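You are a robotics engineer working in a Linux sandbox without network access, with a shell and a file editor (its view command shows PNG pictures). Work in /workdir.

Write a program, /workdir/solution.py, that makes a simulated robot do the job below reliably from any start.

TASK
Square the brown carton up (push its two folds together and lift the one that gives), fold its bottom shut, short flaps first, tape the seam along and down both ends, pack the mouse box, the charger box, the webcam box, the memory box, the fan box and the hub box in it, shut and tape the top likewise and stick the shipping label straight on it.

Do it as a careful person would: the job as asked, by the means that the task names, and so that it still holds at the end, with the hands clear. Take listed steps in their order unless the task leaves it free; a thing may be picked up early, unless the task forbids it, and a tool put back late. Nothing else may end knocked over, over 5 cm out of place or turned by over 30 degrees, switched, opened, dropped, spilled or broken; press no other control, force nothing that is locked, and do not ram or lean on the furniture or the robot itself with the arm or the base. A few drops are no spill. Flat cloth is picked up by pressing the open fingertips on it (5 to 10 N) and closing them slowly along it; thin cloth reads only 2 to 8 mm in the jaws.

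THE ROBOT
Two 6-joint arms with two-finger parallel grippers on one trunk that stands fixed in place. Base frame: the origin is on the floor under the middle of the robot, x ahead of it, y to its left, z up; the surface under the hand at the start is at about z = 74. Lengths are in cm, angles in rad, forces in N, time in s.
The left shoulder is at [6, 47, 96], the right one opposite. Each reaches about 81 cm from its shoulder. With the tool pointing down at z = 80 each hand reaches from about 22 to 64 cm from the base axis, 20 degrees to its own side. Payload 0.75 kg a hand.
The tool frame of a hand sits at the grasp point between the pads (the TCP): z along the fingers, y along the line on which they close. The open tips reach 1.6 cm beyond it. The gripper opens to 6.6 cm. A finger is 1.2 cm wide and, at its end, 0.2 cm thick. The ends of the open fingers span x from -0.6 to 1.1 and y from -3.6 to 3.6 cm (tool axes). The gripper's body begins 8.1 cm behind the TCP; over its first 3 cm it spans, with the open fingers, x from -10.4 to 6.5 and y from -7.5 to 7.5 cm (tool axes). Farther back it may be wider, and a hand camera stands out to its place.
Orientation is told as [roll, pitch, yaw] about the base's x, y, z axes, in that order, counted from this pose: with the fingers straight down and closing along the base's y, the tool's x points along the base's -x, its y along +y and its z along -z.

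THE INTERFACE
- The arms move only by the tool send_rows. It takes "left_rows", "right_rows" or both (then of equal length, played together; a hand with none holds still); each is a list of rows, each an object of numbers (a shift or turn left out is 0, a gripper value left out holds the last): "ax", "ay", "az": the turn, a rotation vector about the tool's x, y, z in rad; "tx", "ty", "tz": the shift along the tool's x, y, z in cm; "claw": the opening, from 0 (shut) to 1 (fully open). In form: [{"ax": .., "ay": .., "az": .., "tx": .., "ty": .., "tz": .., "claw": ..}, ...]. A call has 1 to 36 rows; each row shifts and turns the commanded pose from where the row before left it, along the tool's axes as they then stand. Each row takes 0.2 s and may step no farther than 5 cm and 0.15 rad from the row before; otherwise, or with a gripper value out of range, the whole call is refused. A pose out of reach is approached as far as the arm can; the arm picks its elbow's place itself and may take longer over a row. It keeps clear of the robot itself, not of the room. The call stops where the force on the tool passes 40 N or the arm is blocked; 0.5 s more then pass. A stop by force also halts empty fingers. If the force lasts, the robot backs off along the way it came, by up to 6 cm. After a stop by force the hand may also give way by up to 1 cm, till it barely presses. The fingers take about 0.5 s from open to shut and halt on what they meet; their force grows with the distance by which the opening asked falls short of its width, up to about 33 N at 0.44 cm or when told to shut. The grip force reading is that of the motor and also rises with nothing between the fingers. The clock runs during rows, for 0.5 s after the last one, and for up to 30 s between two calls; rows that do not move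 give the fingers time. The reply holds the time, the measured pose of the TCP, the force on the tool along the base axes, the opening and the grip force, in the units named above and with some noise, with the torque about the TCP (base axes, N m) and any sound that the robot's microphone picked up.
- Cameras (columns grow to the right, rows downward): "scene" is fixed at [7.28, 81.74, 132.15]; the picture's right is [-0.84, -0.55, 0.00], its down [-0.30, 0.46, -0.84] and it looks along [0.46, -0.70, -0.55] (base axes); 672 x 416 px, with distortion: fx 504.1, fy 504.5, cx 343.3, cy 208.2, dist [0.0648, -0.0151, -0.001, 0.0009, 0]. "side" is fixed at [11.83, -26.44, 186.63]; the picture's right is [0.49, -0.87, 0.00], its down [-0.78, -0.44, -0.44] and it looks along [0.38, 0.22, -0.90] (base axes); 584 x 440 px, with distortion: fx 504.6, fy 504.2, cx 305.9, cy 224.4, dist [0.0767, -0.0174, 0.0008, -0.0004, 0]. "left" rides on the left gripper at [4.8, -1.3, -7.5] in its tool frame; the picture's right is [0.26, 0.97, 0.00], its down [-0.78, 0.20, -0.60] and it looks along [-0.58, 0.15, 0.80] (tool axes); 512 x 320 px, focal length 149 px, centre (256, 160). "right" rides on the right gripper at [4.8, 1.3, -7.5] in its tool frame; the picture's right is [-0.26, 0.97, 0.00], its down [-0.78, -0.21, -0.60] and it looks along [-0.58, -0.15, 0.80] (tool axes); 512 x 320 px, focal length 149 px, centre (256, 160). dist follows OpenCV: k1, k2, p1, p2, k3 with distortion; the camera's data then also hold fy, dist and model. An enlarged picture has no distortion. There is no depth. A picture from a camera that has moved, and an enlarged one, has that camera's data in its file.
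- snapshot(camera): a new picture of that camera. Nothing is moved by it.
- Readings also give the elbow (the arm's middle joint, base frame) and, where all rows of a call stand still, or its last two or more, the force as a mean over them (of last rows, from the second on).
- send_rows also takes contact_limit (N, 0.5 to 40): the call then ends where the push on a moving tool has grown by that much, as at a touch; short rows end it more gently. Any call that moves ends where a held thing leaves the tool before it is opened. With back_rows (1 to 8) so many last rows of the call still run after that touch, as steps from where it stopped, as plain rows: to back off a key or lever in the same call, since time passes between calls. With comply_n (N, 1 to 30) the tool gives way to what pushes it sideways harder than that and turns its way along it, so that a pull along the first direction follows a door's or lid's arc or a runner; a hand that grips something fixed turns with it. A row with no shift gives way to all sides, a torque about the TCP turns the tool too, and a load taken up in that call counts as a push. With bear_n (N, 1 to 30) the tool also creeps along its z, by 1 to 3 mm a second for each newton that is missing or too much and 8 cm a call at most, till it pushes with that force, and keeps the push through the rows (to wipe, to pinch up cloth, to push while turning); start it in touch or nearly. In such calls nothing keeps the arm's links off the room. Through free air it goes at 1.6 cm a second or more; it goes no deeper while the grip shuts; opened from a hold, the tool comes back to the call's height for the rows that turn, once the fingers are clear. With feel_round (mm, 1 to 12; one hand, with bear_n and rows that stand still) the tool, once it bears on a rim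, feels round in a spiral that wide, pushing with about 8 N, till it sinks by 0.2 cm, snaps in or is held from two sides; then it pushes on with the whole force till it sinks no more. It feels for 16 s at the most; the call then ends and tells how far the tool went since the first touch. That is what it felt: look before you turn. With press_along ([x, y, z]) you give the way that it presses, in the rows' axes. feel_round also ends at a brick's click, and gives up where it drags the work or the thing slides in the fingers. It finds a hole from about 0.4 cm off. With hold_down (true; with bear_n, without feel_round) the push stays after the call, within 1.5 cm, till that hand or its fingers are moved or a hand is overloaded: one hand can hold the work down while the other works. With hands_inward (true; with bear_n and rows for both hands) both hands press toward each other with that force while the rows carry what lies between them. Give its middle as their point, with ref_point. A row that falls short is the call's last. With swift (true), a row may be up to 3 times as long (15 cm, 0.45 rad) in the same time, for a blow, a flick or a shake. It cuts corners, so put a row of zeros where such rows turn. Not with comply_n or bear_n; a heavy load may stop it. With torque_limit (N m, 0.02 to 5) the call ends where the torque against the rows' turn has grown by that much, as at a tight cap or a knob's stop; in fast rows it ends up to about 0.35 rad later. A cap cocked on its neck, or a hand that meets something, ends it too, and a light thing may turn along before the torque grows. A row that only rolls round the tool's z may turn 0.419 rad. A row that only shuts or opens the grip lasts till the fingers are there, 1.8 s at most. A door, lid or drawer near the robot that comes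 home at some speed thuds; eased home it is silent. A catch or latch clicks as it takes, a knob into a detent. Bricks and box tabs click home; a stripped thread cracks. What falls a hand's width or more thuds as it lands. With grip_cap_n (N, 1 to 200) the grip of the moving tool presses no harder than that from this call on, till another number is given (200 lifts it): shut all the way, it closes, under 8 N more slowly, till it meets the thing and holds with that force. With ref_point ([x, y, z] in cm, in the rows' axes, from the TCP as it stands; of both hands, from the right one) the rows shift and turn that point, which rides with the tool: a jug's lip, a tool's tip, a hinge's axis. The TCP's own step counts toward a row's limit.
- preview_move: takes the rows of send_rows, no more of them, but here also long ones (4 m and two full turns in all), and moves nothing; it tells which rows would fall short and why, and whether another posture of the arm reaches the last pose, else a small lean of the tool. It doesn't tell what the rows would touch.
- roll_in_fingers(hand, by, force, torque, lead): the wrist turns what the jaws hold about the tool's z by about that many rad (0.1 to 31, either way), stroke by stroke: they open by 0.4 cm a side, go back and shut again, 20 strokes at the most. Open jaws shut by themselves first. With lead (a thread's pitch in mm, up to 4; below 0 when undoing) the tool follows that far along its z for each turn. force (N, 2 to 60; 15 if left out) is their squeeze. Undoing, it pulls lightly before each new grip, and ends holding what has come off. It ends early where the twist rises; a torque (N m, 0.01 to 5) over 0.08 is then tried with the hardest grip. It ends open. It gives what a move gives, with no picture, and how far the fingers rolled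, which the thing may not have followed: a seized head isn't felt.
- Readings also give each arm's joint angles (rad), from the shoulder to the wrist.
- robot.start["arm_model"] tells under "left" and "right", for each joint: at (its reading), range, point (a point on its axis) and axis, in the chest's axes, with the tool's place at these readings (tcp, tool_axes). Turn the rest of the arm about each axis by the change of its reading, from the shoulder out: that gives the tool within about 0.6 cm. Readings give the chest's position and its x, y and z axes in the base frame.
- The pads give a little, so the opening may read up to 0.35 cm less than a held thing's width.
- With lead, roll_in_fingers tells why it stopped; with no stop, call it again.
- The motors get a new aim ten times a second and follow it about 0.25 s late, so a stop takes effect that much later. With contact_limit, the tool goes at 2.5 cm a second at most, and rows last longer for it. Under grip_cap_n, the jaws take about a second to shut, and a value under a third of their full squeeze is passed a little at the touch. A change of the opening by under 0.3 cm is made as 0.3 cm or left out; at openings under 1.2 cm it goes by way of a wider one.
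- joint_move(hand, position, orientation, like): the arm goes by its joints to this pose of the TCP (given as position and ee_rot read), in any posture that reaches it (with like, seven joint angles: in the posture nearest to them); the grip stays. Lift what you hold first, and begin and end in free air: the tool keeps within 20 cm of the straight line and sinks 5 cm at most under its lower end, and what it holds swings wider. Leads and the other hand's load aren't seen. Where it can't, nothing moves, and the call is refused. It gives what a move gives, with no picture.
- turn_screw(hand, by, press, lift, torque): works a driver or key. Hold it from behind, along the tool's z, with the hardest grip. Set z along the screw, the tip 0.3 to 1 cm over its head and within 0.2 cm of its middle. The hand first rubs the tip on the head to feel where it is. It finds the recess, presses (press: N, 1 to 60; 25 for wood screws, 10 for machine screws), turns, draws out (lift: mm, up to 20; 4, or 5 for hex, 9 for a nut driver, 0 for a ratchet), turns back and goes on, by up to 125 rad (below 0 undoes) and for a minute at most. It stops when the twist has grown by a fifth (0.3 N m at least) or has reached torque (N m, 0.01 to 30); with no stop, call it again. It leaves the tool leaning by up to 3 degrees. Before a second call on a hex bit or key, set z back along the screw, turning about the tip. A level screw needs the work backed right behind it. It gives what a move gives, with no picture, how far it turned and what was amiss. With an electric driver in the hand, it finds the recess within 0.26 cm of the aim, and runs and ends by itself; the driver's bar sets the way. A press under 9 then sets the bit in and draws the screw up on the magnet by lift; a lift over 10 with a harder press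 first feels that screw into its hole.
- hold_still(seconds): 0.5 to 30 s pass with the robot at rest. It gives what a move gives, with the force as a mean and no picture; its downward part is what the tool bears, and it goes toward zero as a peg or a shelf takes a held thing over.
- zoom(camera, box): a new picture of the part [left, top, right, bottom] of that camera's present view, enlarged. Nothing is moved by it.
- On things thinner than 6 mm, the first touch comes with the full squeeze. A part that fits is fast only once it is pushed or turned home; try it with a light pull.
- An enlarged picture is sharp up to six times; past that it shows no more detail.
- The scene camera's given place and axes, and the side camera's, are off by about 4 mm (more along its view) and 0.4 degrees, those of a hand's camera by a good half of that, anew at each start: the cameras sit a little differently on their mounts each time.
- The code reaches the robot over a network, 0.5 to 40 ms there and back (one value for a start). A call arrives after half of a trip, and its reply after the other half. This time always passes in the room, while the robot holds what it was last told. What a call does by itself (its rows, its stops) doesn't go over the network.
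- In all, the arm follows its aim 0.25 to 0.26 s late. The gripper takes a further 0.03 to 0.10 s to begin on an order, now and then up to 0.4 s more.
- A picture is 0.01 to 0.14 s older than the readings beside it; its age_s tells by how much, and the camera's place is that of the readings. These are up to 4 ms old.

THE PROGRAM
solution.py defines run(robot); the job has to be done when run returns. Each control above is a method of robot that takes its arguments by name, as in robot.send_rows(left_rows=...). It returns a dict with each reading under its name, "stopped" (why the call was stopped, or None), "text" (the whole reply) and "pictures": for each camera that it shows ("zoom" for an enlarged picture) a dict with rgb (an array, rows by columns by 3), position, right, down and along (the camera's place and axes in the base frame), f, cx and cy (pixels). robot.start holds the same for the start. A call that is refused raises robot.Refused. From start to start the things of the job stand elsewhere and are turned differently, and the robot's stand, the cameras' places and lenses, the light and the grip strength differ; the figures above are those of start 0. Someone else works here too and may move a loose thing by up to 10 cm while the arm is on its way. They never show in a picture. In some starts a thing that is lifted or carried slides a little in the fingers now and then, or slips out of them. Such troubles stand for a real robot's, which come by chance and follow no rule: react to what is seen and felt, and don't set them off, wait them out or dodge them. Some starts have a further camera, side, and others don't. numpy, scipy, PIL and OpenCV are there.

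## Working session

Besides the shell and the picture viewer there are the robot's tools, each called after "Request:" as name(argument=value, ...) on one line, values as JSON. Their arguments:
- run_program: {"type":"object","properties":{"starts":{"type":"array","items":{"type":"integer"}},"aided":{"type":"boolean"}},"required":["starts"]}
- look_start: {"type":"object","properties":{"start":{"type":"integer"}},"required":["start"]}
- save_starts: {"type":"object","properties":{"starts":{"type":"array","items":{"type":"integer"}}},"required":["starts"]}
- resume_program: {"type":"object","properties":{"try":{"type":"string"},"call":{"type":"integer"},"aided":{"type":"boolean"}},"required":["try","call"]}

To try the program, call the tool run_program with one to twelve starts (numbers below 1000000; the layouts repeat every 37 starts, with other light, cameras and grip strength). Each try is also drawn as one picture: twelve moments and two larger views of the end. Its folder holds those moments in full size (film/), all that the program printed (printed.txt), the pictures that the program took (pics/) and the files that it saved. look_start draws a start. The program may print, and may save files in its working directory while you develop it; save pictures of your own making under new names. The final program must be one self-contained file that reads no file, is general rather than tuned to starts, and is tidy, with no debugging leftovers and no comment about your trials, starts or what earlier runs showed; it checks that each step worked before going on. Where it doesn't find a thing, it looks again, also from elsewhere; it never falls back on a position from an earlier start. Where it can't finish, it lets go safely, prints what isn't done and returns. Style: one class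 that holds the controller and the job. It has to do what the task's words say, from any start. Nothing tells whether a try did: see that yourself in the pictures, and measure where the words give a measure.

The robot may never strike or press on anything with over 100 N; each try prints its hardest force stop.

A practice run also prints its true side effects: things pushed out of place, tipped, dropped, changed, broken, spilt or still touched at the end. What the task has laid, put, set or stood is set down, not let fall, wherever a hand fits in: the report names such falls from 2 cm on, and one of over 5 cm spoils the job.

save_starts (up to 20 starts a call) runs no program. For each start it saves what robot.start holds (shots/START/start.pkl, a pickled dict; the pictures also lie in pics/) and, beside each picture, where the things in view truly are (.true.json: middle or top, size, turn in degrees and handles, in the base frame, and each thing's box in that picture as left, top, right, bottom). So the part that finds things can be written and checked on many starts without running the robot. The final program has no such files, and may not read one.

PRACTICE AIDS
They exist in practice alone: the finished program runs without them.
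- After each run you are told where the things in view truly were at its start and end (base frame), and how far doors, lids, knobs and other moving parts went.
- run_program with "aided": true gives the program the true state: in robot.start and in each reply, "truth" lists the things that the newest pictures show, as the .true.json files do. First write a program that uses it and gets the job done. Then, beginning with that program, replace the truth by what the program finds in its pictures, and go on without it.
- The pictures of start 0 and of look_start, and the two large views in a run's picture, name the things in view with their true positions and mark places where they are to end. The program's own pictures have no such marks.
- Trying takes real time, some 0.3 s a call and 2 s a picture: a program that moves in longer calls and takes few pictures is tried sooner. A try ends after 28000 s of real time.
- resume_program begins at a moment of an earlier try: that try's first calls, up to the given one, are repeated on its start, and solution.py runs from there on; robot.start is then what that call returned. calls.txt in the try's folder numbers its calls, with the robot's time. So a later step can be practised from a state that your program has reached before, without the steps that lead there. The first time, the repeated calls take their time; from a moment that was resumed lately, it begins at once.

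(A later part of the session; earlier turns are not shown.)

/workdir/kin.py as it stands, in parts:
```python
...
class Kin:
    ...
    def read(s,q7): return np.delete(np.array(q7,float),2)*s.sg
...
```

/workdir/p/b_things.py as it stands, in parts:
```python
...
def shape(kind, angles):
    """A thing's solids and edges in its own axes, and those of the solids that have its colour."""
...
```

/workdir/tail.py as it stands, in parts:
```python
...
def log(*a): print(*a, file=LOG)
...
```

View /workdir/v/ver.png

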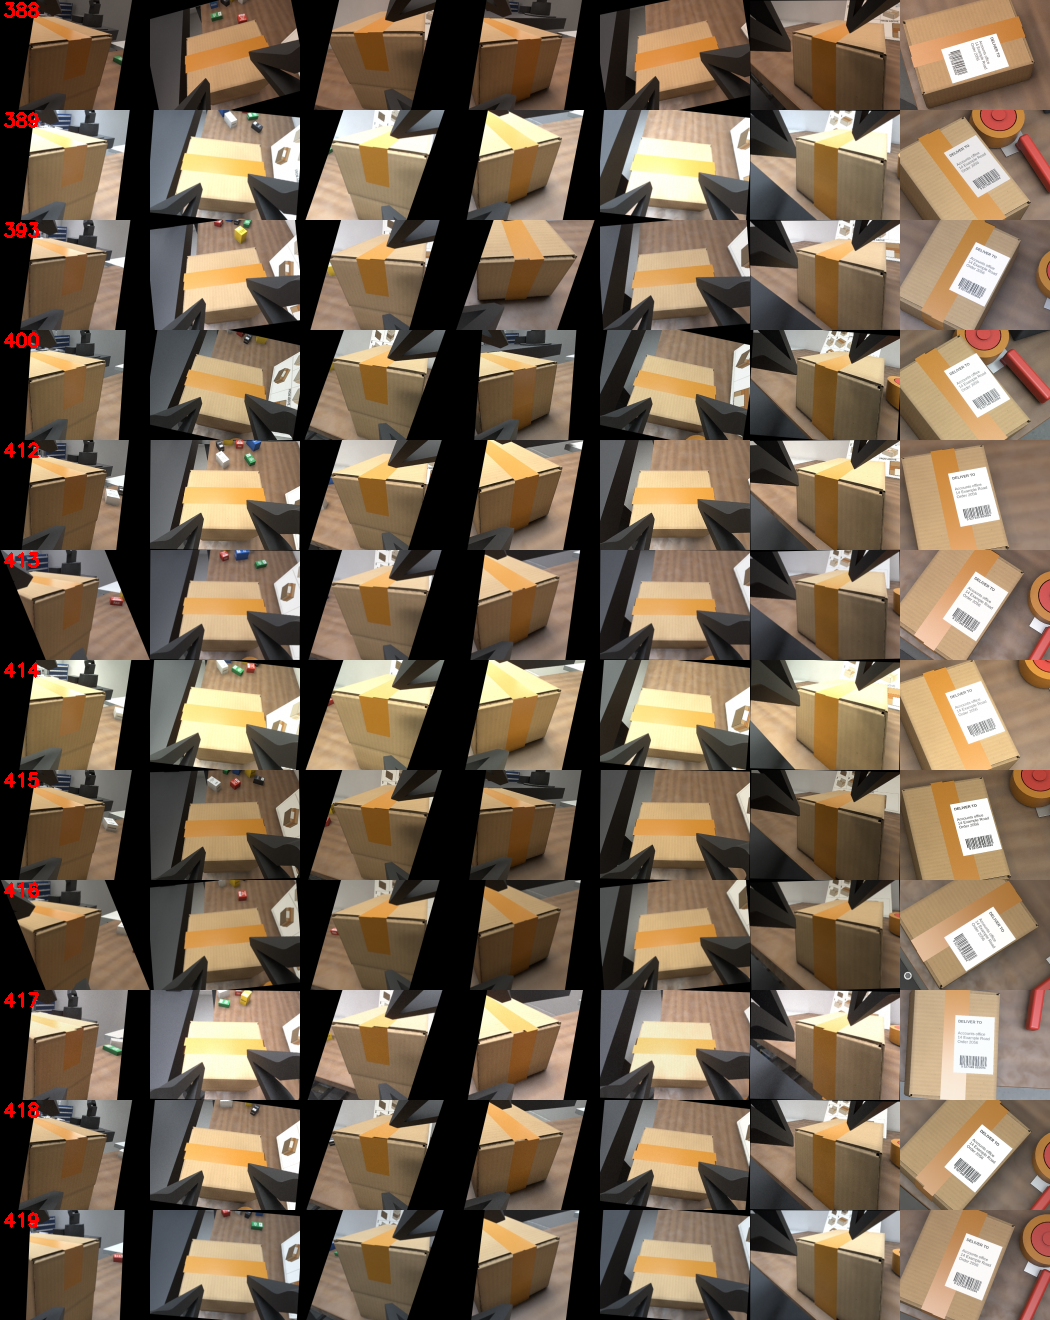

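```bash
cd /workdir && python3 - <<'EOF'
import cv2,glob
a=cv2.imread('runs/127_start400/pics/955_zoom.png'); b=cv2.imread('runs/127_start400/pics/954_zoom.png')
print(a.shape,b.shape)
h=700
cv2.imwrite('v/m.png',cv2.hconcat([cv2.resize(x[:, :int(x.shape[1]*.78)],(int(h*x.shape[1]*.78/x.shape[0]),h)) for x in (a,b)]))
EOF
```

```text
(443, 584, 3) (416, 672, 3)
```

View /workdir/v/m.png

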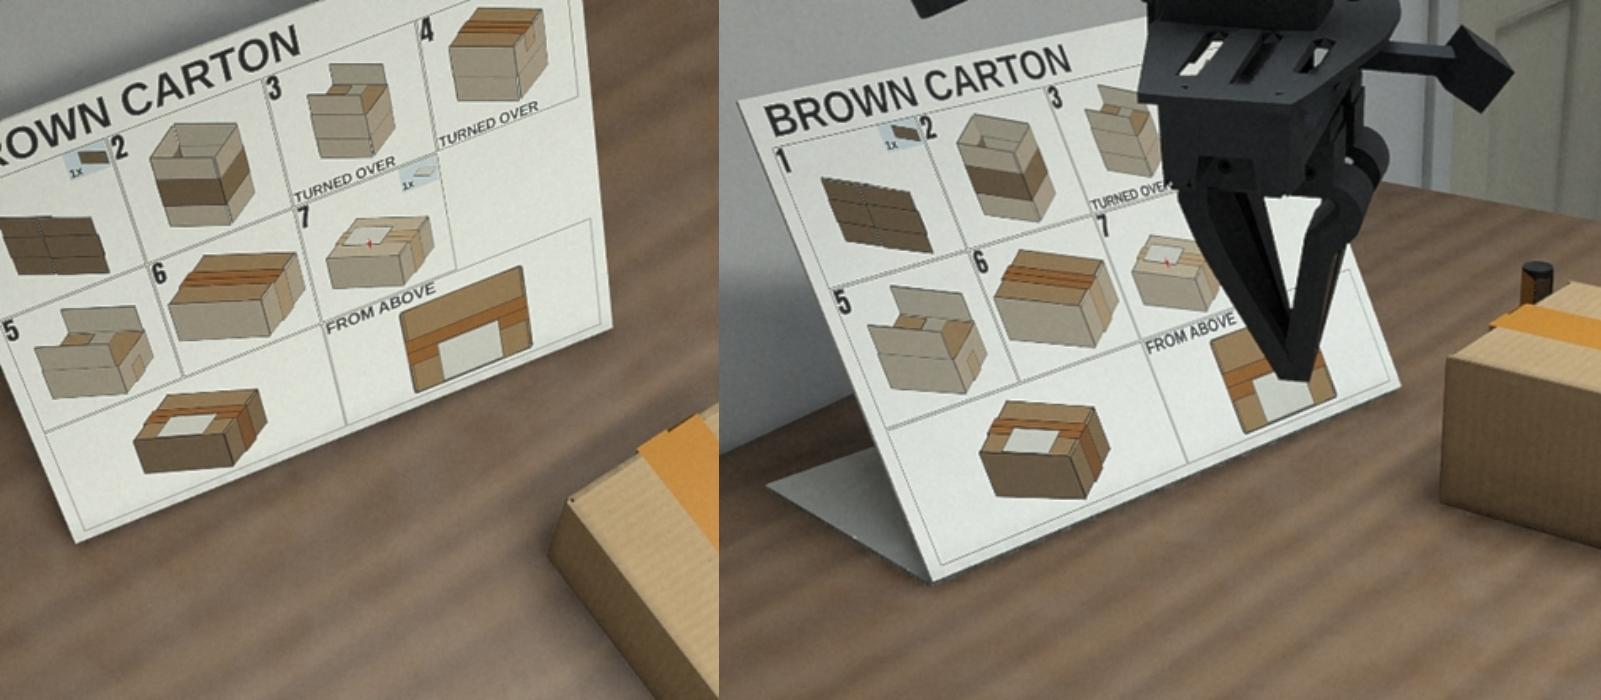

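```bash
cd /workdir && python3 - <<'EOF'
import glob,re,collections
C=collections.defaultdict(list); n=0
for f in sorted(glob.glob('runs/*/log.txt')):
    r=f.split('/')[1]
    if int(r[:3])<88: continue
    L=open(f).read()
    if 'STEP 0 ' not in L: continue
    n+=1
    for m in re.finditer(r'^ERROR (\S+) \d+ (.*?) \[(.*)',L,re.M):
        msg=re.sub(r'row \d+','row',m[2])[:110]; msg=re.sub(r'hub|fan|memory|webcam|mouse|charger','B',msg)
        st=m[1] if not m[1].isdigit() or not 8<=int(m[1])<=13 else 'pack'
        fn=re.findall(r"'(\w+):",m[3])
        C[(st,msg,' '.join(fn[:3]))].append(r.replace('_start','/'))
print(n)
for k,v in sorted(C.items()): print(k,len(v),sorted(set(v))[-4:])
EOF
```

```text
124
('0', "RuntimeError('the feeder is not to be seen')", 'survey') 4 ['088/18']
('1', "RuntimeError('a pose is out of reach')", 'make_room move_box take_box') 7 ['113/307', '116/318', '118/327', '118/334']
('1', "RuntimeError('the B box is not in the fingers')", 'make_room move_box take_box') 7 ['088/22', '093/22', '113/300']
('1', "RuntimeError('the arm stopped short (out of reach)')", 'make_room move_box set_box_down') 1 ['099/250']
('1', "RuntimeError('the arm stopped short (stopped in row (left hand): the held thing left the tool; the commanded p", 'make_room move_box set_box_down') 3 ['088/17', '093/18', '116/315']
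('1', "RuntimeError('the arm stopped short (stopped in row (left hand): the held thing left the tool; the commanded p", 'make_room move_box take_box') 5 ['096/117', '098/210', '099/231', '122/345']
('1', "RuntimeError('there is no free place for the B box')", 'make_room move_box set_box_down') 1 ['118/326']
('16', "RuntimeError('a pose is out of reach')", 'tape_seam close_long_flaps hover') 2 ['099/252']
('16', "RuntimeError('a pose is out of reach')", 'tape_seam put_gun_back move_gun') 1 ['099/250']
('16', "RuntimeError('a pose is out of reach')", 'tape_seam roll move') 4 ['096/111', '099/215']
('16', "RuntimeError('a pose is out of reach')", 'tape_seam roll move_gun') 3 ['088/10', '088/12']
('16', "RuntimeError('the arm stopped short (stopped in row (right hand): the force on the tool passed its limit at 40", 'tape_seam close_long_flaps move') 1 ['099/215']
('16', "RuntimeError('the arm stopped short (stopped in row (right hand): the force on the tool passed its limit at 40", 'tape_seam take_gun grip_gun') 1 ['110/231']
('16', "RuntimeError('the arm stopped short (stopped in row (right hand): the held thing left the tool; the commanded ", 'tape_seam take_gun move_gun') 5 ['113/310', '116/313', '118/324', '122/347']
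('16', "RuntimeError('the gun is not to be seen')", 'tape_seam take_gun grip_gun') 3 ['099/252']
('16', "RuntimeError('the long flaps do not shut')", 'tape_seam close_long_flaps') 1 ['096/111']
('16', "RuntimeError('the long flaps do not shut')", 'tape_seam close_long_flaps check_seam') 4 ['098/203', '098/214', '099/215']
('16', "RuntimeError('the roller finds no hold on the end of the carton')", 'tape_seam tape_end') 2 ['122/347']
('16', "RuntimeError('the tape does not run all along the seam and down both ends')", 'tape_seam check_tape check_tape') 8 ['088/10', '088/12', '096/118', '122/347']
('18', "RuntimeError('the arm does not get past its straight wrist')", 'lay_label approach travel') 2 ['093/14', '093/27']
('2', "RuntimeError('a pose is out of reach')", 'square_up bend_past_square move') 1 ['098/208']
('2', "RuntimeError('the arm stopped short (stopped in row (right hand): the force on the tool passed its limit at 40", 'square_up break_open move') 5 ['088/22', '092/25', '093/25', '116/319']
('2', "RuntimeError('the carton is not to be seen')", 'square_up break_open hover') 1 ['092/27']
('2', "RuntimeError('the carton is not to be seen')", 'square_up find') 1 ['122/340']
('3', "RuntimeError('the carton is not to be seen')", 'stand_up pinch hover') 4 ['088/14']
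('5', "RuntimeError('a pose is out of reach')", 'tape_seam roll move') 1 ['098/215']
('5', "RuntimeError('the arm stopped short (stopped in row (left hand): the force on the tool passed its limit at 40 ", 'tape_seam close_long_flaps move') 2 ['088/20']
('5', "RuntimeError('the arm stopped short (stopped in row (left hand): the force on the tool passed its limit at 46 ", 'tape_seam close_long_flaps move') 1 ['088/20']
('5', "RuntimeError('the arm stopped short (stopped in row (right hand): the force on the tool passed its limit at 42", 'tape_seam take_gun grip_gun') 1 ['099/252']
('5', "RuntimeError('the arm stopped short (stopped in row (right hand): the force on the tool passed its limit at 43", 'tape_seam close_long_flaps find') 1 ['092/27']
('5', "RuntimeError('the arm stopped short (stopped in row (right hand): the held thing left the tool; the commanded ", 'tape_seam put_gun_back move_gun') 1 ['096/116']
('5', "RuntimeError('the arm stopped short (stopped in row (right hand): the held thing left the tool; the commanded ", 'tape_seam take_gun move_gun') 2 ['096/116', '113/310']
('5', "RuntimeError('the gun is not to be seen')", 'tape_seam slide_gun_home let_go_of_gun') 1 ['096/114']
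('5', "RuntimeError('the gun is not to be seen')", 'tape_seam take_gun grip_gun') 2 ['096/114']
('5', "RuntimeError('the hand finds no place to look from')", 'tape_seam check_tape check_tape') 1 ['092/27']
('5', "RuntimeError('the long flaps do not shut')", 'tape_seam close_long_flaps') 4 ['088/20', '096/112', '096/114']
('5', "RuntimeError('the right hand is held up')", 'tape_seam take_gun grip_gun') 1 ['116/316']
('5', "RuntimeError('the roller finds no hold on the end of the carton')", 'tape_seam tape_end') 1 ['098/215']
('5', "RuntimeError('the tape does not run all along the seam and down both ends')", 'tape_seam check_tape check_tape') 11 ['092/14', '092/24', '092/32', '098/215']
('pack', "RuntimeError('a pose is out of reach')", 'pack approach') 6 ['099/231']
('pack', "RuntimeError('a pose is out of reach')", 'pack take_box close_in') 2 ['092/31', '118/333']
('pack', "RuntimeError('neither hand can take the B box')", 'pack move_box') 5 ['110/288']
('pack', "RuntimeError('the B box does not go down into the carton')", 'pack') 4 ['088/10', '088/12', '099/214', '099/215']
('pack', "RuntimeError('the B box does not lie flat')", 'pack take_box close_in') 2 ['116/317']
('pack', "RuntimeError('the B box has slid in the fingers')", 'pack') 3 ['099/208', '116/321', '122/342']
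('pack', "RuntimeError('the B is not to be seen')", 'pack move_box take_box') 3 ['088/22']
('pack', "RuntimeError('the arm stopped short (stopped in row (left hand): the force on the tool passed its limit at 40 ", 'pack move heed') 1 ['099/231']
('pack', "RuntimeError('the arm stopped short (stopped in row (left hand): the held thing left the tool; the commanded p", 'pack approach travel') 1 ['116/317']
('pack', "RuntimeError('the arm stopped short (stopped in row (left hand): the held thing left the tool; the commanded p", 'pack take_box move') 11 ['118/329', '122/336', '122/345', '128/419']
('pack', "RuntimeError('there is no room for the fingers at the B box')", 'pack take_box') 2 ['110/250', '110/288']
('rec', "RuntimeError('a pose is out of reach')", 'recover free_hand put_gun_back') 6 ['099/250']
('rec', "RuntimeError('the arm does not get past its straight wrist')", 'recover park travel') 7 ['093/14', '093/27']
('rec', "RuntimeError('the arm stopped short (out of reach)')", 'recover free_hand back_off') 1 ['099/250']
('rec', "RuntimeError('the arm stopped short (stopped in row (left hand): the force on the tool passed its limit at 40 ", 'recover free_hand set_box_down') 3 ['099/231']
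('rec', "RuntimeError('the arm stopped short (stopped in row (left hand): the force on the tool passed its limit at 49 ", 'recover free_hand set_box_down') 1 ['099/231']
('rec', "RuntimeError('the arm stopped short (stopped in row (right hand): the force on the tool passed its limit at 44", 'recover find look_around') 2 ['092/27']
('rec', "RuntimeError('the arm stopped short (stopped in row (right hand): the force on the tool passed its limit at 46", 'recover find look_around') 1 ['092/27']
('rec', "RuntimeError('the carton is not to be seen')", 'recover find') 9 ['099/215', '122/340']
('rec', "RuntimeError('there is no free place for the B box')", 'recover free_hand set_box_down') 6 ['118/326']
```

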